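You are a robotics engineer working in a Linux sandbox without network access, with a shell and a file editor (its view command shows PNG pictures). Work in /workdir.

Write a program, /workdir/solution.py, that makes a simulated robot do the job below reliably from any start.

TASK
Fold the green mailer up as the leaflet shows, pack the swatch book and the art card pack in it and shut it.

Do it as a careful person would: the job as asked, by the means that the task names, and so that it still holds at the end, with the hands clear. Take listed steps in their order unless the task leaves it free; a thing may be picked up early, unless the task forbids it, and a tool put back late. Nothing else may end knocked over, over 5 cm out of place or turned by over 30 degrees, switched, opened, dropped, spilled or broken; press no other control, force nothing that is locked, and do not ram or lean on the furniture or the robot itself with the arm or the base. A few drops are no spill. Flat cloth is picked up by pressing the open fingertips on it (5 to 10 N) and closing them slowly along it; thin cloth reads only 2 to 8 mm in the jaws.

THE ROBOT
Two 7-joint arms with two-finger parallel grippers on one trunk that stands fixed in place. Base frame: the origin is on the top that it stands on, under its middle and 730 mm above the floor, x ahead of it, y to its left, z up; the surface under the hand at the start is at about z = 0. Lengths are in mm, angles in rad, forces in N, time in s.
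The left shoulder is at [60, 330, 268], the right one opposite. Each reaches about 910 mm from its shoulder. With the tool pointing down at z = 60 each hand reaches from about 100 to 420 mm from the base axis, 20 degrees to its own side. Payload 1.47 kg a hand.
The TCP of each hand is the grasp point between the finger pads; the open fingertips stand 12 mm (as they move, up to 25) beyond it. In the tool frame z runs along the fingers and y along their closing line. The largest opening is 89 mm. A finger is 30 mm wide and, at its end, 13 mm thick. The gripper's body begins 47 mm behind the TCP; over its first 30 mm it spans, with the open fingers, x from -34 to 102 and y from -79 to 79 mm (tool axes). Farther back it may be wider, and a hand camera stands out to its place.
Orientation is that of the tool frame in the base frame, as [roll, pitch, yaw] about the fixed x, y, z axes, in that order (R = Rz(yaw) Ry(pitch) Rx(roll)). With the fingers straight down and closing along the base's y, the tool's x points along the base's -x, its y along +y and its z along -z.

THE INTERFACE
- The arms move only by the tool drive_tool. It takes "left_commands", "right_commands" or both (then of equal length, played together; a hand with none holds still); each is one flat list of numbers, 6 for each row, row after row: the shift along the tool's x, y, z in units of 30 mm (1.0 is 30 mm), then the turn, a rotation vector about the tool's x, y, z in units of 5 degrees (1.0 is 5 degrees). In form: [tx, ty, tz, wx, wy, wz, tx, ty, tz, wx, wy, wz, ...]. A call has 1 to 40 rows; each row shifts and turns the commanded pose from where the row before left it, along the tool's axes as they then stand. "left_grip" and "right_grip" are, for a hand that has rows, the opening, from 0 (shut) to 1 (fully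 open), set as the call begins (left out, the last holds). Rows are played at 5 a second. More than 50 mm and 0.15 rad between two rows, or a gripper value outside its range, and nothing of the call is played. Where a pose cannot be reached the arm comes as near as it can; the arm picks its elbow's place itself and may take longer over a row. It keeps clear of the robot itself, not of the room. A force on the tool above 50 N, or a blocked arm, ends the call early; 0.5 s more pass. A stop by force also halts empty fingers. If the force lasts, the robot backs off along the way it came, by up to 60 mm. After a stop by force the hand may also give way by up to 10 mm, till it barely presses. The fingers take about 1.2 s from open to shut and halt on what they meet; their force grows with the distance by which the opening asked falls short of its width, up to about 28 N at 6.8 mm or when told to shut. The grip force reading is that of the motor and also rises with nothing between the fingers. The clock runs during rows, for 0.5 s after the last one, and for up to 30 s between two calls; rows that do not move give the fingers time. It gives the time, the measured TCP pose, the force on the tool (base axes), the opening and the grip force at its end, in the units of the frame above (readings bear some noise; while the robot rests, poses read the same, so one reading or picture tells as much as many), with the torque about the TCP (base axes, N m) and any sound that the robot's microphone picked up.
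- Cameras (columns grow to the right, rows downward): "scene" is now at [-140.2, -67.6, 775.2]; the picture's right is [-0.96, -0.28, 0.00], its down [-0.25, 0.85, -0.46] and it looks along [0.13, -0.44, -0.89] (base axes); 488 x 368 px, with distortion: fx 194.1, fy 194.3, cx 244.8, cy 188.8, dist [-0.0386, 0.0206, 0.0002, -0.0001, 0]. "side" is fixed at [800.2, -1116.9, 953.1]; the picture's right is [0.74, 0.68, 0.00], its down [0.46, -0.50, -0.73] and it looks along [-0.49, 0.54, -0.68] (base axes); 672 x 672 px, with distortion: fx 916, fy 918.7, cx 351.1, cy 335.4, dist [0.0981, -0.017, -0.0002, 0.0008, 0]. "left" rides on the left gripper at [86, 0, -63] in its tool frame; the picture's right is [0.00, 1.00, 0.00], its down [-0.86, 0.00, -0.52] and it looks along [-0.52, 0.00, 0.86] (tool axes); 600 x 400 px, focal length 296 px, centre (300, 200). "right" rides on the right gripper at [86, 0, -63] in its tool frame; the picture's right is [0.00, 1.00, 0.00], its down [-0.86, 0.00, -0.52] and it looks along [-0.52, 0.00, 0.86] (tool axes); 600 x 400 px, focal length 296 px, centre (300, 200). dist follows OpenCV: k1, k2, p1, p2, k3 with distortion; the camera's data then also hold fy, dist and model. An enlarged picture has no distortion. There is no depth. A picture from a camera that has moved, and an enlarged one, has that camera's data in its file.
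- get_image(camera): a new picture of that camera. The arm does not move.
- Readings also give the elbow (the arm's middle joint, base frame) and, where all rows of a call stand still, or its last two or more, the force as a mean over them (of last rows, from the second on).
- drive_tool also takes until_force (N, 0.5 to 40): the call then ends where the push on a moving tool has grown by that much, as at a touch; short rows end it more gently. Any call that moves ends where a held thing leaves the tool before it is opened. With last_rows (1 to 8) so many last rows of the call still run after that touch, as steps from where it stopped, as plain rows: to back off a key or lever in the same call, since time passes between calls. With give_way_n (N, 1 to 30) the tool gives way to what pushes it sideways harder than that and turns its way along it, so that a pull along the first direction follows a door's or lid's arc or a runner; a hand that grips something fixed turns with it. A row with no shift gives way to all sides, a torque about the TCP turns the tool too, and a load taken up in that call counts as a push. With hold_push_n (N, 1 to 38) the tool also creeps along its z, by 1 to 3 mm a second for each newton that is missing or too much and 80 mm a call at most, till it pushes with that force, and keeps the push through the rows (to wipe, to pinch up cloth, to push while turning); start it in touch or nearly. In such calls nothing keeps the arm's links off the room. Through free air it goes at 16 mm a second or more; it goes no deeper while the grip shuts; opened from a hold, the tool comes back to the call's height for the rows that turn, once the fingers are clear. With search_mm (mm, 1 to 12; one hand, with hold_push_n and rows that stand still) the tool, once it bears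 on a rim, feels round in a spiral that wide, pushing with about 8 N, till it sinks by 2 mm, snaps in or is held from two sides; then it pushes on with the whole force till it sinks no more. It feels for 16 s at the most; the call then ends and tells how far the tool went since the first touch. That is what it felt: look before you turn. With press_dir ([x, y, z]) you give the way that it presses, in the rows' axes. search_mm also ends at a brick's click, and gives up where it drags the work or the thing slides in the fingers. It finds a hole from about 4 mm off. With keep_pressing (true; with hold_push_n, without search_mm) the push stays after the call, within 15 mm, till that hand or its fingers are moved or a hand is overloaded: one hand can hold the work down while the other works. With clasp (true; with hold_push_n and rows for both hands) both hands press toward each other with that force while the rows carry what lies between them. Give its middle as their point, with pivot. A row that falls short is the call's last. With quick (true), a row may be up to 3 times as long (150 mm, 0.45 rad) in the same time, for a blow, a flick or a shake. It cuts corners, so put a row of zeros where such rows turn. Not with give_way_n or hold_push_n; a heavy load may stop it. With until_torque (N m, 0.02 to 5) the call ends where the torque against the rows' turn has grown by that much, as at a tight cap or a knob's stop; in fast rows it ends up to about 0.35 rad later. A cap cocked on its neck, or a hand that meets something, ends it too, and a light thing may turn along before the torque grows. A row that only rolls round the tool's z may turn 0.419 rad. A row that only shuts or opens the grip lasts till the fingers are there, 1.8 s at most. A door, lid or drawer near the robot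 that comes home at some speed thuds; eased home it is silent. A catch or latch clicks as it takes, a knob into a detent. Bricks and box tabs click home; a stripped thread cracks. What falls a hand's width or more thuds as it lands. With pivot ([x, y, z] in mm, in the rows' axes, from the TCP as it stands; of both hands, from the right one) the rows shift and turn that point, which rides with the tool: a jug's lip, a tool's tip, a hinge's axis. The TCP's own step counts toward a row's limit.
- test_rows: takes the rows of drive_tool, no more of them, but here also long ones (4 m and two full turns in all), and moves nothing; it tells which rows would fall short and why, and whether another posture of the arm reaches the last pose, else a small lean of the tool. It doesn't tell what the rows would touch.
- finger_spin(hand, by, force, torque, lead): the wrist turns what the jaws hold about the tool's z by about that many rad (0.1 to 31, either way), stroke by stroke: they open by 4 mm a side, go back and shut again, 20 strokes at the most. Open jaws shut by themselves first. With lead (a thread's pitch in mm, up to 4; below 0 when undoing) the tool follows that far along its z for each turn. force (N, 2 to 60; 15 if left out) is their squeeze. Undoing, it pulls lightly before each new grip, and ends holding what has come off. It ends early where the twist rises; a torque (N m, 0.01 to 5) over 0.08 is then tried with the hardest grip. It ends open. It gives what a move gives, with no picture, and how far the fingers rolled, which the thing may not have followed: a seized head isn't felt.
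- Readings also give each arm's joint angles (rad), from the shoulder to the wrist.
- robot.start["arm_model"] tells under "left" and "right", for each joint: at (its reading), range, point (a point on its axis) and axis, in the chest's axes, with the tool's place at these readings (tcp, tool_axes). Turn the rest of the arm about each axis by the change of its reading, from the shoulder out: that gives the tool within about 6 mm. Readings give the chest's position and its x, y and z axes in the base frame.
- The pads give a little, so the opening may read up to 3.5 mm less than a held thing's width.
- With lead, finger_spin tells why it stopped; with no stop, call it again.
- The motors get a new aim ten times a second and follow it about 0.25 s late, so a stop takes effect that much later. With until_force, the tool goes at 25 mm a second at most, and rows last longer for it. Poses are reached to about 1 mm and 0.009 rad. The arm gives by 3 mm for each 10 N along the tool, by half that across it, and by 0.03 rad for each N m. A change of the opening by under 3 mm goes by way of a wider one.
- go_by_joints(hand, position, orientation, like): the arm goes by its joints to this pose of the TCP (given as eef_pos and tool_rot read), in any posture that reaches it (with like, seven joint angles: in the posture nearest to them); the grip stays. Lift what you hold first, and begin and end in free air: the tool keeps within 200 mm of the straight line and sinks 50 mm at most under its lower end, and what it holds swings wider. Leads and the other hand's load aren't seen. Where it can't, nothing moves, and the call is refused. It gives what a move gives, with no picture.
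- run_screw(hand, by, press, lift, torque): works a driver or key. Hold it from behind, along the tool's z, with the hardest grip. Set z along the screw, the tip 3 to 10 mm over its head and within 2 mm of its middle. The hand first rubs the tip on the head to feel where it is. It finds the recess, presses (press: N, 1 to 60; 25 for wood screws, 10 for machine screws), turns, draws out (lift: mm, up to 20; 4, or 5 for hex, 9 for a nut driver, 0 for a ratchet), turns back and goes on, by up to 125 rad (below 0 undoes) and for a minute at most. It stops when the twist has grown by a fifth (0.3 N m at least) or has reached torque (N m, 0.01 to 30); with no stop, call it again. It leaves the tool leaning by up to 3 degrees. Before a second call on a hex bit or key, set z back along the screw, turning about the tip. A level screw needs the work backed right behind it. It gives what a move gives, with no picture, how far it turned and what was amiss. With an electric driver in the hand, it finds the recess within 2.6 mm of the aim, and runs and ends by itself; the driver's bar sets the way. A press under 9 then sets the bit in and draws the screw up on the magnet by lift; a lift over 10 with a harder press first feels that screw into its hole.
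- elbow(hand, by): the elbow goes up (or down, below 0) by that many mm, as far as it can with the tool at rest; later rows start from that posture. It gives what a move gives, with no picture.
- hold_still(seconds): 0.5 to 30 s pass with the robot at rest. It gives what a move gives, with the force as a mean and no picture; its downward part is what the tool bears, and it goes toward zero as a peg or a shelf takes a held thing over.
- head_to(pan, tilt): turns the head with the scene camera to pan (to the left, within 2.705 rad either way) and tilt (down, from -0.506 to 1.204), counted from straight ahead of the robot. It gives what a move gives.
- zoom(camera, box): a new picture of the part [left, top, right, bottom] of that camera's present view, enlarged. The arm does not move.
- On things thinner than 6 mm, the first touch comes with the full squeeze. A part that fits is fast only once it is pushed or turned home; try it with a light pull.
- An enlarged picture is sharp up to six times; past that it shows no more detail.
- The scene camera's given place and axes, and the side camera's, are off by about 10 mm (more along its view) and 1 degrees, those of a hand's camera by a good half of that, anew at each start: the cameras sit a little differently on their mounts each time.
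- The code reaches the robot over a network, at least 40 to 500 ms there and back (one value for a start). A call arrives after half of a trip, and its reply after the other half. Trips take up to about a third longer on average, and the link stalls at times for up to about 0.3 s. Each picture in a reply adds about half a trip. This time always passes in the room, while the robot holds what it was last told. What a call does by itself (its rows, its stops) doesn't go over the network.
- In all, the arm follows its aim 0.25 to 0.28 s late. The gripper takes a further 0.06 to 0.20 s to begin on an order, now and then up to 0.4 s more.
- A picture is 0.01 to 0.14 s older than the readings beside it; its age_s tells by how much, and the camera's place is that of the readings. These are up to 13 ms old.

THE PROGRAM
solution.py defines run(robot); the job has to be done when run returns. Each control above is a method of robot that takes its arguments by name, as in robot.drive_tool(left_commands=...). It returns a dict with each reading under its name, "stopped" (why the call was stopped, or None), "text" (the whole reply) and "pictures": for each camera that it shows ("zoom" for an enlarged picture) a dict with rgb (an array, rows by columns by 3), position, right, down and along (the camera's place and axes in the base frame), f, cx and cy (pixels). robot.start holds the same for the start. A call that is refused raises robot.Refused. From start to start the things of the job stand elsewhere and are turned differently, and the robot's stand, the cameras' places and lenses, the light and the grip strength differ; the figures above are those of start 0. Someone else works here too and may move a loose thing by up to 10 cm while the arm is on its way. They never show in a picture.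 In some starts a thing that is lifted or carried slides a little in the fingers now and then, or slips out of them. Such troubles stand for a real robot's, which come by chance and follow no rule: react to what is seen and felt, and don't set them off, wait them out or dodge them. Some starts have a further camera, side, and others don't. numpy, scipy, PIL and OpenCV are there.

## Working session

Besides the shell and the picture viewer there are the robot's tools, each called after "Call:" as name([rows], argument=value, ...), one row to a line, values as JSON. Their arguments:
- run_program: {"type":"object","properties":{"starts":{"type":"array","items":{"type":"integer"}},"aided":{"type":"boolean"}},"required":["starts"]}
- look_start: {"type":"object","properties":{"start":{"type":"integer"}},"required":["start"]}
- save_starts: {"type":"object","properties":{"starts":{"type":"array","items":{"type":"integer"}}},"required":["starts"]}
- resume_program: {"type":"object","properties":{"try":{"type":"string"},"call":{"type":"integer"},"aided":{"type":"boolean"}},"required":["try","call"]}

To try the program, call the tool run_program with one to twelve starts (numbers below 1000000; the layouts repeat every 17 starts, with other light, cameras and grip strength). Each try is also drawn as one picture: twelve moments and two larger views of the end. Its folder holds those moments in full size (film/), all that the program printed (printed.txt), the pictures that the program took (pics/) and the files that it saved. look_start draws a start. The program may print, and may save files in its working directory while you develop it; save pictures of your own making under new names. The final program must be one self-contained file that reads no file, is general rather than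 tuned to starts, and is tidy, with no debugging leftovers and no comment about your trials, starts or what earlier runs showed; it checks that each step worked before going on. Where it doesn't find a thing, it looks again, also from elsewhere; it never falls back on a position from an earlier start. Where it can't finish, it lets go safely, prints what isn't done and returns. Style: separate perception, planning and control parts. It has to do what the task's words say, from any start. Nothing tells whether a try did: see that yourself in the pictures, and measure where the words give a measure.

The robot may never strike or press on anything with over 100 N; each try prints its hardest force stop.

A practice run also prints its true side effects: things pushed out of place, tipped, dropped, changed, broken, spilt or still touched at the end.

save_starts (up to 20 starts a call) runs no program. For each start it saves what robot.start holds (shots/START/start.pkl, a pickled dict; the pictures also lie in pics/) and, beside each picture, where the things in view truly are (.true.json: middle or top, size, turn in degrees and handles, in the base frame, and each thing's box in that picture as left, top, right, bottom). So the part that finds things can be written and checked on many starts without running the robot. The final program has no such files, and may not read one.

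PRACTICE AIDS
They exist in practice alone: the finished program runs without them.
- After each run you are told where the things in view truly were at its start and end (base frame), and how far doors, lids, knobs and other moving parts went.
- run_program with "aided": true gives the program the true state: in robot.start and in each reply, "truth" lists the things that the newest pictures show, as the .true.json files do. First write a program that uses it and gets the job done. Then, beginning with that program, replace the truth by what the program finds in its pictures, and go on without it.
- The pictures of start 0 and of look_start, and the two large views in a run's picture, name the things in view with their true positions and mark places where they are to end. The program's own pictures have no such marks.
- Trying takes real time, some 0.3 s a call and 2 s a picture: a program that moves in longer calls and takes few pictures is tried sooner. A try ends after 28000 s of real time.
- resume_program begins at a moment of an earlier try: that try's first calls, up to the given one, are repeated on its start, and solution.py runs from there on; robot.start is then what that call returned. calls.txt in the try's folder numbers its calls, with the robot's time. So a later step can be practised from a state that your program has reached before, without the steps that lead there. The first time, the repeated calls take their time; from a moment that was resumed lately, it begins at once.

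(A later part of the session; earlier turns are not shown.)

```bash
cd /workdir && cat src/32_ways.py src/34_layout.py
```

```text
# ======================================================================================
# Planning: the ways of the hands on the mailer
# ======================================================================================
# Ways are laid out in the mailer's frame with the left hand at work and the right one
# holding, and are mirrored for the other side. Card springs back to a little over half
# of the angle that it was bent to, so each crease is bent far past the angle it is to keep.

FINGERTIP = np.array([0, 0, TIP])
CAMERA_EDGE, FAR_EDGE = FINGERTIP + 16 * X, FINGERTIP - 16 * X
FRONT_CREASE, BACK_CREASE = np.array([0, -HALF_DEPTH, 0]), np.array([0, HALF_DEPTH, 0])
WALL = -FRONT_EDGE - HALF_DEPTH


@dataclass
class Stroke:
    """One move: its way, the mm of each row, the opening set at its start and rows of rest at its end."""
    way: list
    step: float = 30
    opening: float = None
    rest: int = 0


def hand_axes(camera, toward=0, by=0):
    """Fingers down, with the camera toward one heading and the wrist leaning toward another."""
    return turn(heading(toward + 90), by) @ axes_from(-Z, heading(camera - 90))


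def rising(direction, angle):
    return direction * np.cos(np.radians(angle)) + Z * np.sin(np.radians(angle))


def backed(tool, distance):
    return moved(tool, -distance * tool[:3, 2])


def mirrored(tool, side):
    return np.diag([side, 1, 1, 1]) @ tool @ np.diag([1, side, 1, 1])


def laid_out(strokes, frame, side):
    return [replace(stroke, way=[frame @ mirrored(tool, side) for tool in stroke.way]) for stroke in strokes]


def whole_way(strokes):
    return [tool for stroke in strokes for tool in stroke.way]


def station(x, y, yaw, side):
    return flat_pose(x, side * y, 90 + side * (yaw - 90))


def pressing(point, camera, toward=0, by=0):
    return placed(hand_axes(camera, toward, by), point, FINGERTIP)


BASE_PRESS = pressing((-14, 32, CARD), 160, 125, 12)
BACK_PRESS = pressing((62, 88, CARD), 90, 90, 12)
FLAP_PRESS = pressing((-192, -10, CARD), 180, -90, 9)
RIM_PRESS = pressing((84, 0, 66), -90, -90, 10)
LID_PRESS = pressing((0, -38, 68), 0)


def wall_grip(along, height, lean):
    """A grip on the front wall from its edge, in the frame of the flat blank."""
    return placed(axes_from(turn(Z, -lean) @ Y, Z), FRONT_CREASE + (along, -height, CARD / 2), FINGERTIP)


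SWING_GRIP, HOLDING_GRIP = wall_grip(-55, 22, 5), wall_grip(-48, 24, 7)


def held(frame, angle, grip):
    """The pose of the hand that holds the front wall at this angle."""
    return frame @ panel_frame("front", {"front": angle}) @ grip


def over_wall(tool, frame):
    """The way from a grip on the front wall up into free air."""
    return [backed(tool, 48), moved(backed(tool, 85), -30 * frame[:3, 1])]


def at_front_edge(gap, height=0):
    return placed(hand_axes(90), (22, FRONT_EDGE - gap, height), CAMERA_EDGE)


def front_lift():
    """Rubs the flat front wall up by its edge, gets under it and pushes it over."""
    def pushing(offset, aside=0):
        return placed(hand_axes(90, 0, 12 * aside), FRONT_CREASE + offset + (44 + 18 * aside) * X, CAMERA_EDGE)

    rub = [placed(hand_axes(90), FRONT_CREASE + 22 * X + 50 * rising(-Y, a) + (3 * a / 38 - 3) * Z, CAMERA_EDGE)
           for a in (0, 9, 18, 28, 38)]
    under = [pushing(np.array([0, -out, up])) for out, up in
             ((68, 25), (66, 2), (54, 2), (52, 12), (49, 20), (44, 28), (37, 34))]
    arc = [pushing(38 * rising(-Y, a) + 1.5 * rising(-Y, a - 90) + 1.5 * Z, 1) for a in np.linspace(90, 150, 6)]
    clear = moved(arc[0], -25 * Y)
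    return [Stroke(rub[:1]), Stroke(rub[1:], 12), Stroke([moved(rub[-1], -18 * Y)] + under[:2]),
            Stroke(under[2:] + [pushing(np.array([0, -20, 38]), 0.5)] + arc, 12),
            Stroke(arc[::-1] + [clear, moved(clear, 70 * Z)], 20)]


def front_push(angle):
    """Pushes a front wall that stands at this angle over again."""
    def pushing(offset):
        return pressing(FRONT_CREASE + offset + (22, -16, 0), 50)

    edge = WALL * rising(-Y, angle)
    outside = pushing(edge - 9 * Y - 14 * Z)
    arc = [pushing(42 * rising(-Y, a) + 1.5 * rising(-Y, a - 90) + 1.5 * Z) for a in (90, 110, 125, 135, 150)]
    return [Stroke([moved(outside, 60 * Z), outside], opening=0), Stroke(arc, 10),
            Stroke(arc[::-1] + [pushing(np.array([0, -24, 48])), pushing(np.array([0, -28, 110]))], 20)]


def base_swing(grip):
    """For the holding hand: swings the base up about the pinned back wall, half way back, and down."""
    def swung(angle, wall):
        return held(inv(panel_frame("back", {"back": angle})), wall - angle, grip)

    up = [swung(a, 90 - a / 8) for a in range(0, 81, 10)]
    down = [swung(a, 90) for a in (30, 15, 0)] + [swung(0, a) for a in (104, 85)]
    return [Stroke(up, 15), Stroke(up[7:4:-1] + [swung(42, 85)], 20), Stroke(down, 20)]


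def off_back_wall():
    return [Stroke([moved(BACK_PRESS, shift) for shift in ((0, 0, 25), (60, 0, 50), (170, -110, 150))])]


def back_push(folds):
    """Gets behind the tuck flap, stands the lid up and pushes the back wall over.

    Gives the strokes up to the hard part, the single poses of that part, and the way out."""
    def pushing(radius, angle, drop=0, lean=0):
        aside = np.interp(angle, (35, 55, 110, 138), (-10, 20, 20, 0))
        point = BACK_CREASE + (aside, 0, 1.5 - drop) + radius * rising(Y, angle) + 2 * rising(Y, angle - 90)
        return placed(hand_axes(90, 90, lean), point, FAR_EDGE)

    edge = apply(panel_frame("tuck", folds), (0, TUCK_EDGE, 0)) - BACK_CREASE
    first = min(np.degrees(np.arctan2(edge[2], edge[1])) - 2, 78)
    behind = moved(pushing(222, first, 35), 12 * Y)
    upright_lid = [pushing(220, a, 35) for a in np.linspace(first, 85, 6)]
    slide_down = [pushing(170, 100, 0, 10), pushing(120, 110, 0, 12), pushing(70, 112, 0, 12), pushing(55, 112, 0, 12)]
    hard = [pushing(55, a, drop) for a, drop in ((152, 6), (155, 7), (157, 8), (159, 9))]
    ease = [pushing(55, a, 0, lean) for a, lean in ((140, 0), (125, 8), (110, 14), (95, 20))] + [pushing(60, 70, 0, 25)]
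    over = [pushing(120, 66, 0, 25), pushing(200, 70, 0, 15), pushing(260, 72), moved(pushing(260, 72), -150 * Y)]
    return ([Stroke([moved(behind, 80 * Z), behind], opening=0), Stroke(upright_lid + slide_down, 15),
             Stroke([pushing(55, 125, 0, 5), pushing(55, 138), pushing(55, 148, 4)], 8)],
            [Stroke(hard, 4)], [Stroke(ease, 12), Stroke(over, 20)])


def against_ear(wall, wall_angle, angle, axes, radius, height):
    """Shut fingers against the outer face of a wall's left ear."""
    name = sided(f"{wall} ear", 1)
    frame = panel_frame(name, {wall: wall_angle, name: angle})
    outward, card = -frame[:3, 2], apply(frame, PANELS[name].samples(5))
    spot = apply(frame, (EAR_CREASE + radius, np.sign(PANELS[wall].hinge[1]) * (HALF_DEPTH + height), 0))
    tool = placed(axes, spot + 45 * outward, FINGERTIP)
    for _ in range(6):
        tool = moved(tool, -outward * (block_distance(apply(inv(tool), card), hand_blocks(0)).min() - CARD / 2))
    return tool


def back_ear_push():
    way = []
    for angle in np.linspace(-42, 172, 15):
        camera, toward, by, radius, height = (np.interp(angle, (0, 80, 130), values) for values in (
            (0, -35, -52), (-8, -45, -57), (34, 33, 34), (46, 35, 31), (20, 30, 36)))
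        way.append(against_ear("back", 84, angle, hand_axes(camera, toward, by), radius, height))
    return [Stroke([moved(way[0], (35, 0, 70)), moved(way[0], (20, 0, 15)), way[0]], opening=0),
            Stroke(way[1:-3], 12), Stroke(way[-3:], 8), Stroke(way[:6:-1] + [moved(way[7], (45, 0, 50))], 20)]


def front_ear_push(wall_angle):
    way = []
    for angle in np.linspace(-15, 172, 13):
        toward, by, radius = (np.interp(angle, (0, 90, 170), values)
                              for values in ((-90, -60, -20), (8, 10, 10), (33, 33, 28)))
        way.append(against_ear("front", wall_angle, angle, hand_axes(0, toward, by), radius, 24))
    return [Stroke([moved(way[0], (10, 0, 70)), way[0]], opening=0),
            Stroke(way[1:-3], 12), Stroke(way[-3:], 8), Stroke(way[:5:-1] + [moved(way[6], (25, 0, 70))], 20)]


def astride(x, z, opening):
    """Fingers astride the left wall, with the inner fingertip at (x, z)."""
    return placed(hand_axes(-90, -90, 12), (x + opening / 2, -4, z), (0, 0, tip_length(opening)))


def side_roll():
    """Waits beside the side flap, gets under it, and then lifts it and rolls it in over the ears."""
    def ramp(angle, out=0):
        axes = turn(X, np.interp(angle, (20, 70), (0, 12))) @ hand_axes(-90, 0, np.interp(angle, (15, 45), (28, 0)))
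        return placed(axes, np.array([HALF_LENGTH + out, -4, 1.5]) + 127 * rising(X, angle), (0, 13, TIP - 26))

    curl = [Stroke([astride(x, z, gap)], 6, opening, rest) for x, z, gap, opening, rest in (
        (46, 44, 56, 56, 3), (56, 28, 42, 42, 3), (68, 20, 27, 27, 3), (75, 18, 17, 14, 4),
        (79, 18, 11, 7, 4), (80, 18, 10, 0, 4), (78, 18, 13, 13, 4), (70, 20, 30, 30, 3))]
    return ([Stroke([moved(ramp(15, 45), 70 * Z), ramp(15, 45)], opening=0)], [Stroke([ramp(16)], 12)],
            [Stroke([ramp(a) for a in np.linspace(22, 90, 8)], 12), Stroke([astride(115, 104, 0)]),
             Stroke([astride(104, 104, 60)], opening=60, rest=3),
             Stroke([astride(72, 104, 60), astride(53, 89, 60), astride(44, 67, 60)], 10),
             *curl, Stroke([backed(astride(70, 20, 30), 70)])])


def tipped(frame, side, far_side_flat):
    """The mailer tipped so that a finger fits under the edge of one side flap."""
    heel = 133 if far_side_flat else 92
    return frame @ turn_about(-side * heel * X, -side * Y, np.degrees(43 / (heel + FLAP_EDGE)))


def tuck_roll(folds):
    """Takes the tuck flap by its side and rolls it over."""
    def gripping(angle, lid):
        grip = placed(axes_from(-X, Z), (52, TUCK_CREASE + 33, CARD / 2), FINGERTIP)
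        return panel_frame("tuck", {"back": folds["back"], "lid": lid, "tuck": angle}) @ grip

    way = [gripping(a, np.interp(a, (folds["tuck"], 100), (folds["lid"], -15)))
           for a in np.linspace(folds["tuck"], 125, 7)]
    ease = [gripping(100, -10), gripping(69, -10)]
    return [Stroke([moved(way[0], (70, 0, 15))], opening=54, rest=2), Stroke(way[:1]),
            Stroke(way[:1], opening=0, rest=6), Stroke(way[1:], 12), Stroke(ease),
            Stroke(ease[-1:], opening=27, rest=4), Stroke([moved(ease[-1], 90 * X)])]


def wing_fold(folds, pinch):
    """Pushes the lid's wing round from the side; then pinches it toward the lid, to this opening."""
    def beside(before, inward, opening):
        axes = axes_from(-heading(18), -Z)
        point = (WING_CREASE - inward, LID_CREASE + 55, CARD / 2 + before)
        return panel_frame("lid", folds) @ placed(axes, point, (0, 0, tip_length(opening)))

    push = [beside(before, inward, 0) for before, inward in (
        (-32, -75), (-32, -28), (-14, -28), (6, -28), (20, -26), (30, -14), (34, 0), (32, 14), (28, 22))]
    out = [beside(before, inward, 0) for before, inward in ((34, 0), (34, -25), (30, -48))]
    squeeze = [Stroke([beside(before, inward, opening)], 6, opening, 2) for before, inward, opening in (
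        (9, 0, 44), (10, 24, 40), (7, 30, 26), (pinch / 2 - 4, 32, pinch))]
    return [Stroke([moved(push[0], 40 * Z), push[0]], opening=0), Stroke(push[1:], 10), Stroke(out),
            Stroke([beside(9, -42, 44)], opening=44, rest=4), *squeeze,
            Stroke([beside(9, 30, 44), beside(9, -50, 44)], 10, 44)]


def lid_shutting(folds):
    """Takes lid and tuck flap between the fingers, swings them down, lets the flap in and pushes the lid home."""
    def from_above(lid, before, depth, opening):
        point = (0, TUCK_CREASE - depth, CARD / 2 + before)
        frame = panel_frame("lid", {"back": np.interp(lid, (0, 20), (88, 90)), "lid": lid})
        return frame @ placed(axes_from(-Y, -Z), point, (0, 0, tip_length(opening)))

    def on_lid(lid, depth, across, opening):
        axes = axes_from(np.cross(across, X), across)
        point = apply(panel_frame("lid", {"back": 90, "lid": lid}), (0, TUCK_CREASE - depth, 0))
        return placed(axes, point, (0, opening / 2, tip_length(opening)))

    def spanning(lid, tuck, depth, down):
        now = {"back": 90, "lid": lid, "tuck": tuck}
        span = (apply(panel_frame("lid", now), (0, TUCK_CREASE - depth, 0))
                - apply(panel_frame("tuck", now), (0, TUCK_CREASE + down, 0)))
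        return on_lid(lid, depth, unit(span), norm(span)), norm(span)

    now = folds["back"] + folds["lid"] - 88
    take = [Stroke([from_above(now * share, before, depth, opening)], 6, opening, 2)
            for share, before, depth, opening in ((1, 9, 0, 44), (0.5, 11, 18, 40), (0, 13, 27, 30))]
    swing = [from_above(10, 13, 28, 30)] + [spanning(lid, 135, 37, 37)[0] for lid in np.linspace(24, 68, 5)]
    spread = [spanning(68, 120, 35, 34), spanning(68, 104, 32, 30),
              (on_lid(69, 27, rising(Y, 12), 56), 56), (on_lid(70, 25, Y, 66), 66)]
    home = [on_lid(lid, 22, rising(Y, -4), 66) for lid in (78, 84, 90, 94)]
    return [Stroke([from_above(now, 9, -45, 44)], opening=44, rest=4), *take, Stroke(swing, 8),
            *(Stroke([tool], 6, opening) for tool, opening in spread), Stroke(home, 6),
            Stroke([moved(home[-1], 14 * Z)], 3), Stroke([moved(home[-1], 80 * Z)])]


# ======================================================================================
# Planning: where the work is done, and how the things are picked up and put down
# ======================================================================================

MAIN_STATION = (235, 0, 90)
SWING_STATION = (280, -120, 90)
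EAR_STATION = (213, -25, 52)
SIDE_STATION = (212, -45, 73)
LID_STATION = (222, -30, 55)
SHUT_STATION = (235, -75, 90)
WORK_CENTRE, WORK_RADIUS = np.array([225.0, 0, 0]), 242
DRAG_SHARE = 0.43
PICK_OPENING = 72.0
LANE, LIFT, BOX_LIFT = 255.0, 30.0, 80.0


def plan_front_lift(frame):
    """The margin, side and lifting arm of the roomiest way to raise the front wall with uncrossed arms."""
    options = []
    for side, arm in product(ARM_NAME, repeat=2):
        lift = [frame @ mirrored(tool, side) for tool in [moved(at_front_edge(7), 70 * Z)] + whole_way(front_lift())]
        spot = frame @ mirrored(BASE_PRESS, side)
        if arm * side * frame[1, 0] > 0.5 or arm * (np.mean(lift, 0) - spot)[1, 3] > 70:
            options.append((min(way_quality(arm, lift, BARE_ROOM),
                                way_quality(-arm, [moved(spot, 110 * Z), spot], BARE_ROOM)), side, arm))
    return max(options)


def blank_station(blank):
    """Where the flat blank is to lie, turned as it is, for its front wall to be raised."""
    ahead = (blank.points() - blank.centre)[:, 0].max()
    frames = [flat_pose(x, y, blank.yaw) for x in {np.clip(375 - ahead, 205, 226), 226} for y in (0, 30, -30, 60, -60)]
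    return max(frames, key=lambda frame: plan_front_lift(frame)[0] - 0.7 * frame[0, 3] - 0.1 * abs(frame[1, 3])
               + 0.02 * np.sign(blank.centre[1]) * frame[1, 3])


def drag_ways(blank, goal):
    """Arms and ways for one stroke of a fingertip on the blank, which follows only a share of it."""
    stroke = (goal - blank.centre) / DRAG_SHARE
    slip = (1 - DRAG_SHARE) * stroke
    scale = min(1, *(np.array([130, 72]) / (np.abs(slip @ blank.frame[:3, :2]) + 1e-6)))
    for spot, lean in product(((0, 0), (135, 0), (-135, 0), (0, 165)), (0, 15)):
        first = apply(blank.frame, (*spot, CARD)) - scale * slip / 2
        arms = sorted(ARM_NAME, key=lambda arm: abs(norm(first - shoulder(arm)) - 520))
        for arm, camera in product(arms, (0, 60, -60, 120, -120)):
            away = bearing(first - shoulder(arm))
            start, end = (pressing(point, away + camera, away, lean) for point in (first, first + scale * stroke))
            yield arm, [moved(start, 70 * Z), start, end, moved(end, 70 * Z)]


def level_gap(points, others):
    return ball_gap(points[None] * [1, 1, 0], 0, others * [1, 1, 0], 0)[0]


def items_gap(frame, other):
    return level_gap(apply(frame, ITEM_POINTS), apply(other, ITEM_POINTS))


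def plan_parking(blank, goal, items):
    """The side to start the folding on, and in order the things that have to be moved, each with its spot."""
    seen = np.vstack([blank.points()] + [apply(frame, ITEM_POINTS) for frame in items.values()])
    spots = [flat_pose(LANE, side * y, 0) for side in ARM_NAME
             for y in np.arange(290, np.clip((side * seen[:, 1]).max() - 25, 366, 480), 15)]
    plans = []
    for side in ARM_NAME:
        route = [blank.frame, goal] + [station(*place, side) for place in (SWING_STATION, SIDE_STATION)]
        carry = [held(frame, 88, mirrored(SWING_GRIP, side)) for frame in route[1:3]]
        awkward = max(0, 20 - way_quality(-side, [backed(carry[0], 85)] + carry, BARE_ROOM))
        swept = np.vstack([Mailer(frame).points() for frame in subdivided(route, 25, 0.1)])

        def is_clear(frame, lies_there=False):
            points = apply(frame, ITEM_POINTS)
            needed = min(20, level_gap(points, blank.points()) - 3) if lies_there else 20
            return level_gap(points, swept) > needed and level_gap(points, WORK_CENTRE[None]) > WORK_RADIUS + 20

        free = [spot for spot in spots if is_clear(spot)]
        choices = {name: [frame] + free if is_clear(frame, True) else free for name, frame in items.items()}
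        for first, second in (ITEMS, ITEMS[::-1]):
            for one, other in product(choices[first], choices[second]):
                moves = [(name, spot) for name, spot in ((first, one), (second, other)) if spot is not items[name]]
                if not moves or min(items_gap(one, other), items_gap(one, items[second])) > 21:
                    cost = sum(1000 + norm(spot[:3, 3] - items[name][:3, 3]) + 2 * abs(spot[1, 3]) for name, spot in moves)
                    plans.append((cost + side * blank.centre[1] + 60 * min(awkward, 100), side, moves))
    if not plans:
        raise Trouble("there is no room to put the things aside")
    return min(plans, key=lambda plan: plan[0])[1:]


@dataclass
class Grasp:
    """An arm, the end of the thing that its camera is on, and its lean toward the camera and across."""
    arm: int
    end: float
    lean: float
    across: float

    def holding(self, across=0):
        """The tool's pose in the frame of the thing, which lines up with the pads once it is lifted."""
        axes = turn(X, across) @ hand_axes(0, 0, self.lean)
        return placed(axes, (0, 0, 9), (0, 0, tip_length(ITEM_SIZE[1])))

    def pick(self, frame):
        return frame @ flat_pose(0, 0, self.end) @ self.holding(self.across)


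def low_approach(arm, tool):
    """The way down to a pose on the table; near the shoulder the arm only reaches it from low outside."""
    outside = drawn_out(arm, tool, 262)
    return [moved(outside, 110 * Z), moved(outside, 38 * Z), moved(tool, LIFT * Z), tool]


def carrying_way(pick, put, into_box):
    """From one place on the table to another: low, and along the lane that runs before the robot."""
    first, last = pick[:3, 3] + LIFT * Z, put[:3, 3] + (BOX_LIFT if into_box else LIFT) * Z
    toward = np.sign(last[1] - first[1])
    corners = [first] + ([np.array([LANE, first[1], first[2]])] if first[0] < LANE - 40 else [])
    if into_box and abs(last[1] - first[1]) > 260:
        corners += [np.array([LANE, last[1] - toward * away, height]) for away, height in ((230, first[2]), (130, last[2]))]
    elif into_box:
        corners = [first] + [np.array([*corner[:2], last[2]]) for corner in corners]
    corners.append(last)
    travelled = np.cumsum([0] + [norm(b - a) for a, b in zip(corners, corners[1:])])
    spin = difference(pick, put)[1] / max(travelled[-1], 1e-6)
    return [pose(pick[:3, :3] @ Rotation.from_rotvec(spin * done).as_matrix(), corner)
            for done, corner in zip(travelled, corners)]


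def place_in_box(frame, side):
    return frame @ pose(turn(Z, -90), (34 * side, 3.5, CARD))


def grasps(leans):
    options = [Grasp(*option) for option in product(ARM_NAME, (0, 180), leans, (0, 10, -10))]
    return sorted(options, key=lambda grasp: abs(grasp.lean - leans[0]) + 2 * abs(grasp.across))


def plan_carrying(frame, goals, into_box, others, room_of, spoilt):
    """The grasp on a thing and the goal for it that leave the arm most room; spoilt grasps come last."""
    best = (-np.inf, None, None)
    for rank, grasp in enumerate(grasps((8, 0, 16) if into_box else (0, 12, -12, 22))):
        arm, pick = grasp.arm, grasp.pick(frame)
        if best[0] > AMPLE - 12 - 0.4 * rank:
            break
        if min(block_distance(apply(inv(tool), others), hand_blocks(PICK_OPENING)).min()
               for tool in low_approach(arm, pick)) < 2:
            continue
        for goal in goals:
            put = goal @ grasp.holding()
            way = low_approach(arm, pick) + carrying_way(pick, put, into_box) + [put]
            quality = min(way_quality(arm, way, room_of(arm, way)), AMPLE) - 0.2 * rank - 15 * (grasp in spoilt)
            if quality > best[0]:
                best = (quality, grasp, goal)
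    if best[0] < -25:
        raise Trouble("neither hand can carry it")
    return best[1:]
```

```bash
cd /workdir && cat src/40_body.py src/42_sight.py src/44_hands.py
```

```text
# ======================================================================================
# Control: the robot's body
# ======================================================================================

HEAD_TILT = 1.1


class Body:
    """The robot's controls in terms of poses, and its cameras in terms of views."""

    def __init__(self, robot):
        self.robot, self.reading = robot, robot.start
        self.aim = {arm: self.tool(arm) for arm in ARM_NAME}
        self.mounts = {camera: np.zeros(6) for camera in ("scene", *ARM_NAME.values())}
        self.last_look, self.head_pan = {}, None
        self.clicks = 0

    def call(self, control, **arguments):
        try:
            reply = getattr(self.robot, control)(**arguments)
        except self.robot.Refused as refusal:
            raise Trouble(f"{control} was refused: {refusal}") from None
        if "left_eef_pos" in reply:
            self.reading = reply
        self.clicks += sum(line.count("click") for line in reply["text"].splitlines() if line.startswith("heard"))
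        return reply

    def read(self, arm, name):
        return np.array(self.reading[f"{ARM_NAME[arm]}_{name}"], float)

    def tool(self, arm):
        return pose(Rotation.from_euler("xyz", self.read(arm, "tool_rot")).as_matrix(), self.read(arm, "eef_pos"))

    def joints(self, arm):
        return self.read(arm, "joint angles")

    def force(self, arm):
        return self.read(arm, "ft_force")

    def opening(self, arm):
        return float(np.clip(self.read(arm, "width"), 0, FULL_OPENING))

    def rows(self, poses):
        steps = [difference(a, b) for a, b in zip(poses, poses[1:])]
        return [float(n) for a, (shift, spin) in zip(poses, steps)
                for n in (*(shift @ a[:3, :3] / 30), *(np.degrees(spin) / 5))]

    def move(self, arm, way, step=30, opening=None, rest=0, loaded=False, **options):
        """Drives along a way, then rests for some rows. Tells whether a touch that was asked for ended it.

        A pose out of reach is passed over. A load that leaves the fingers ends the move if `loaded`."""
        way = [way] if isinstance(way, np.ndarray) else list(way)
        name = ARM_NAME[arm]
        if opening is not None:
            options[f"{name}_grip"] = float(np.clip(opening / FULL_OPENING, 0, 1))
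        ahead = subdivided([self.aim[arm]] + way, step, 0.12)[1:] + way[-1:] * rest
        for _ in range(6 + len(ahead) // 40):
            part, ahead = ahead[:40], ahead[40:]
            reply = self.call("drive_tool", **{f"{name}_commands": self.rows([self.aim[arm]] + part)}, **options)
            stopped = reply["stopped"] or ""
            if stopped or "short" in reply["text"]:
                done = self.resume_from_stop(arm, part, bool(stopped))
                if "as was asked" in stopped:
                    return True
                if stopped and (loaded or "left the tool" not in stopped):
                    raise Trouble(stopped)
                ahead = part[done + (not stopped):] + ahead
                if ahead:
                    ahead[:1] = subdivided([self.aim[arm], ahead[0]], step, 0.12)[1:]
                elif apart(self.aim[arm], way[-1]) > 10:
                    raise Trouble(f"the {name} hand fell short")
            else:
                self.aim[arm] = part[-1]
            if not ahead:
                return False
        raise Trouble(f"the {name} hand was stopped again and again")

    def resume_from_stop(self, arm, part, both):
        """After a stop the commanded pose is the measured one. Tells which row had been reached."""
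        for each in ARM_NAME if both else [arm]:
            self.aim[each] = self.tool(each)
        return int(np.argmin([apart(self.aim[arm], row) for row in part]))

    def shift(self, arm, by, **options):
        return self.move(arm, moved(self.aim[arm], by), **options)

    def touch(self, arm, by, force):
        return self.shift(arm, by, step=3, until_force=force)

    def grip(self, arm, opening):
        rest = 2 + int(abs(self.opening(arm) - opening) / 14)
        self.move(arm, self.aim[arm], opening=opening, rest=rest)

    def swing(self, arm, target, joints):
        """Goes to a pose by the joints. Tells whether the arm found a way."""
        try:
            reply = self.call("go_by_joints", hand=ARM_NAME[arm], position=target[:3, 3].tolist(), like=joints.tolist(),
                              orientation=Rotation.from_matrix(target[:3, :3]).as_euler("xyz").tolist())
        except Trouble:
            return False
        self.aim[arm] = self.tool(arm) if reply["stopped"] else target
        if reply["stopped"]:
            raise Trouble(reply["stopped"])
        return True

    def balls(self, arm):
        """Centres and radii of the balls that fill an arm and its hand as they stand."""
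        tool = self.tool(arm)[None]
        parts = arm_balls(arm, self.joints(arm)[None]), hand_balls(tool[:, :3, :3], tool[:, :3, 3], self.opening(arm))
        return np.vstack([centres[0] for centres, _ in parts]), np.concatenate([radii for _, radii in parts])

    def view(self, camera, picture):
        centres, radii, blocks = [], [], []
        for arm in ARM_NAME:
            arm_centres, arm_radii = arm_balls(arm, self.joints(arm)[None])
            shown = len(arm_radii) - 6 * (camera == ARM_NAME[arm])
            centres += list(arm_centres[0, :shown])
            radii += list(arm_radii[:shown])
            blocks += [apply(self.tool(arm), block_corners(block + np.tile([-2, 2], 3)))
                       for block in hand_blocks(self.opening(arm))]
        for a, b, radius in MAST + [column(1), column(-1)]:
            line = np.linspace(a, b, int(1.5 * norm(b - a) / radius) + 2)
            centres += list(line)
            radii += [radius] * len(line)
        return View(camera, picture, self.mounts, (centres, radii), blocks)

    def carrier(self, camera):
        """The pose of what a camera rides on, the head aside."""
        return next((self.tool(arm) for arm, name in ARM_NAME.items() if name == camera), np.eye(4))

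    def look(self, camera):
        view = self.view(camera, self.call("get_image", camera=camera)["pictures"][camera])
        self.last_look[camera] = view, self.carrier(camera)
        return view

    def turn_head(self, pan):
        if pan != self.head_pan:
            self.call("head_to", pan=pan, tilt=HEAD_TILT)
            self.head_pan = pan
            self.last_look.pop("scene", None)

    def zoom(self, camera, point, radius):
        """An enlarged picture of the space round a point."""
        if camera not in self.last_look:
            self.look(camera)
        whole, carrier = self.last_look[camera]
        point = apply(carrier @ inv(self.carrier(camera)), point)
        size = np.array(whole.shape[::-1])
        half = np.minimum(size / size[1] * whole.focal * radius / max(whole.local(point)[2], 1), size / 2)
        middle = np.clip(whole.project(point), half, size - half)
        box = [int(n) for n in (*(middle - half), *(middle + half))]
        return self.view(camera, self.call("zoom", camera=camera, box=box)["pictures"]["zoom"])


# ======================================================================================
# Control: looking
# ======================================================================================

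class Sight:
    """Takes the pictures and keeps what is known of the mailer and the things."""

    def __init__(self, body):
        self.body = body
        self.mailer, self.items, self.packed = None, {}, {}
        self.changed = set()

    def obstacles(self, but=None):
        """Points on all that lies on the table."""
        points = [np.array([[0.0, 0, -100]])] + ([self.mailer.points()] if self.mailer else [])
        return np.vstack(points + [apply(frame, ITEM_POINTS) for name, frame in self.items.items() if name != but])

    def expect(self, folds, frame=None):
        self.mailer = Mailer(self.mailer.frame if frame is None else frame, {**self.mailer.folds, **folds})
        self.changed |= set(folds)

    def mailer_views(self):
        """Enlarged pictures of the mailer from the head and from the hands that wait above it."""
        body, points = self.body, self.mailer.points()
        middle = (points.min(0) + points.max(0)) / 2
        radius = norm(points - middle, axis=1).max()
        body.turn_head(0.0 if abs(middle[1]) < 230 else 0.9 * np.sign(middle[1]))
        cameras = [name for arm, name in ARM_NAME.items() if body.tool(arm)[2, 3] > 300]
        return [body.zoom(camera, middle, 0.9 * radius + 25) for camera in ["scene"] + cameras]


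# ======================================================================================
# Control: the hands
# ======================================================================================

class Hands:
    """Takes the hands to their work and back, and presses and holds with them."""

    def __init__(self, body, obstacles):
        self.body, self.obstacles = body, obstacles
        self.holder, self.grip, self.place, self.wall = None, None, None, None

    def room(self, arm, way):
        """There is room to the side where the arm stands already or where its work lies."""
        centres, radii = self.body.balls(arm)
        farthest = max(abs(tool[1, 3]) for tool in way)
        width = max(465, (np.abs(centres[:, 1]) + radii).max() + 15, farthest + 150 if farthest > 370 else 0)
        return Room(*self.body.balls(-arm), self.obstacles(), width, self.body.opening(arm))

    def best_way(self, options):
        """Of pairs of arm and way, the first that leaves ample room, or else the roomiest."""
        best = (-np.inf, None)
        for arm, way in options:
            quality = way_quality(arm, way, self.room(arm, way))
            if quality > best[0] + 3:
                best = (quality, (arm, way))
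            if quality > AMPLE - 8:
                break
        if best[0] < -10:
            raise Trouble("neither hand has room")
        return best[1]

    def enter(self, arm, way, opening=None):
        """Goes to the first pose of a way, in a posture that suits the whole of it."""
        body, barred = self.body, []
        height = max(130, way[0][2, 3] + 15) if len(way) > 1 else 0
        for _ in range(5):
            if (barred or min(arm * tool[1, 3] for tool in way) < -100) and self.is_at(-arm, perch(-arm)):
                self.enter(-arm, [high_perch(-arm)])
            transfer = plan_transfer(arm, body.joints(arm), body.aim[arm], way, self.room(arm, way), height, barred)
            if transfer.margin < 0 and len(way) > 1 and not self.is_at(arm, perch(arm)):
                self.perch(arm)
            elif transfer.margin < -28:
                break
            elif self.make_transfer(arm, transfer, opening):
                return
            else:
                barred.append(transfer.entry[0])
        raise Trouble(f"the {ARM_NAME[arm]} arm has no clear way")

    def make_transfer(self, arm, transfer, opening):
        """Tells whether the arm found its way."""
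        if transfer.exit:
            self.body.move(arm, transfer.exit)
        if not self.body.swing(arm, transfer.entry[0], transfer.joints):
            return False
        if opening is not None or apart(transfer.entry[0], transfer.entry[-1]) > 1:
            self.body.move(arm, transfer.entry[1:], opening=opening)
        return True

    def is_at(self, arm, tool):
        return apart(self.body.aim[arm], tool) < 10

    def perch(self, arm):
        if not self.is_at(arm, perch(arm)):
            self.enter(arm, [perch(arm)])

    def play(self, arm, strokes):
        for stroke in strokes:
            self.body.move(arm, stroke.way, stroke.step, stroke.opening, stroke.rest)

    def work(self, arm, strokes):
        self.enter(arm, whole_way(strokes), strokes[0].opening)
        self.play(arm, strokes)

    def land(self, arm, tool, force=3, depth=10):
        """Lowers shut fingers onto what should be at a pose. Tells whether they met something."""
        self.body.move(arm, moved(tool, 12 * Z), opening=0, rest=2 + int(self.body.opening(arm) / 14))
        return self.body.touch(arm, -(12 + depth) * Z, force)

    def press(self, arm, tool, force):
        """Presses down at a pose without pulling sideways."""
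        body = self.body
        if not self.land(arm, tool, 5):
            raise Trouble("there was nothing to press on")
        inward = unit((shoulder(arm) - tool[:3, 3]) * [1, 1, 0])
        body.shift(arm, force * (0.08 * inward - 0.16 * Z), step=4)
        for _ in range(8):
            felt = body.force(arm)
            if felt[2] > 0.85 * force:
                return
            body.shift(arm, [*(0.25 * felt[:2]), -np.clip(0.16 * (force - felt[2]), 1, 2.2)], step=4)
        raise Trouble("what was to be pressed gave way")

    def bear_down(self, arm, force, rounds):
        """Goes down in short steps till the push has reached a force."""
        for _ in range(rounds):
            missing = force - self.body.force(arm)[2]
            if missing < 1:
                return
            self.body.shift(arm, -np.clip(missing / 3.5, 1.5, 4) * Z, step=2)

    def lift_off(self, arm, height=80):
        tool = self.body.tool(arm)
        self.body.move(arm, [moved(tool, 15 * Z), drawn_out(arm, upright(moved(tool, height * Z)), 290)], 20)

    def withdraw(self, arm):
        """Lets go of what the fingers may pinch and backs out along them."""
        body = self.body
        if arm == self.holder:
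            self.holder = None
        if body.opening(arm) > 1.5:
            body.grip(arm, max(44, body.opening(arm) + 10))
        tool = body.tool(arm)
        with suppress(Trouble):
            body.move(arm, [raised(backed(tool, 30), tool[2, 3]), drawn_out(arm, raised(backed(tool, 75), 100), 270)], 12)

    def take_wall(self, arm, mailer, grip, stations):
        """Grips the front wall, in a posture from which the arm can carry the mailer to these places."""
        grip, wall = mirrored(grip, -arm), np.clip(mailer.folds["front"] + 9, 75, 88)
        tool = held(mailer.frame, wall, grip)
        way = over_wall(tool, mailer.frame)[::-1] + [tool]
        self.enter(arm, way + stations, 50)
        self.body.move(arm, way, opening=50)
        self.holder, self.grip, self.place, self.wall = arm, grip, mailer.frame, wall
        self.body.grip(arm, 0)
        self.check_hold()

    def check_hold(self):
        if not CARD / 2 < self.body.opening(self.holder) < 3 * CARD:
            raise Trouble("the front wall is not between the fingers")

    def learn_hold(self, frame):
        """Takes over where the held mailer is seen to be, as it may have slid in the fingers."""
        self.check_hold()
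        self.place, self.grip = frame, inv(held(frame, self.wall, np.eye(4))) @ self.body.aim[self.holder]

    def carry(self, frame, wall=88):
        self.body.move(self.holder, held(frame, wall, self.grip), 15)
        self.place, self.wall = frame, wall
        self.check_hold()

    def leave_wall(self):
        arm, self.holder = self.holder, None
        self.body.grip(arm, 44)
        self.body.move(arm, over_wall(self.body.aim[arm], self.place))
```

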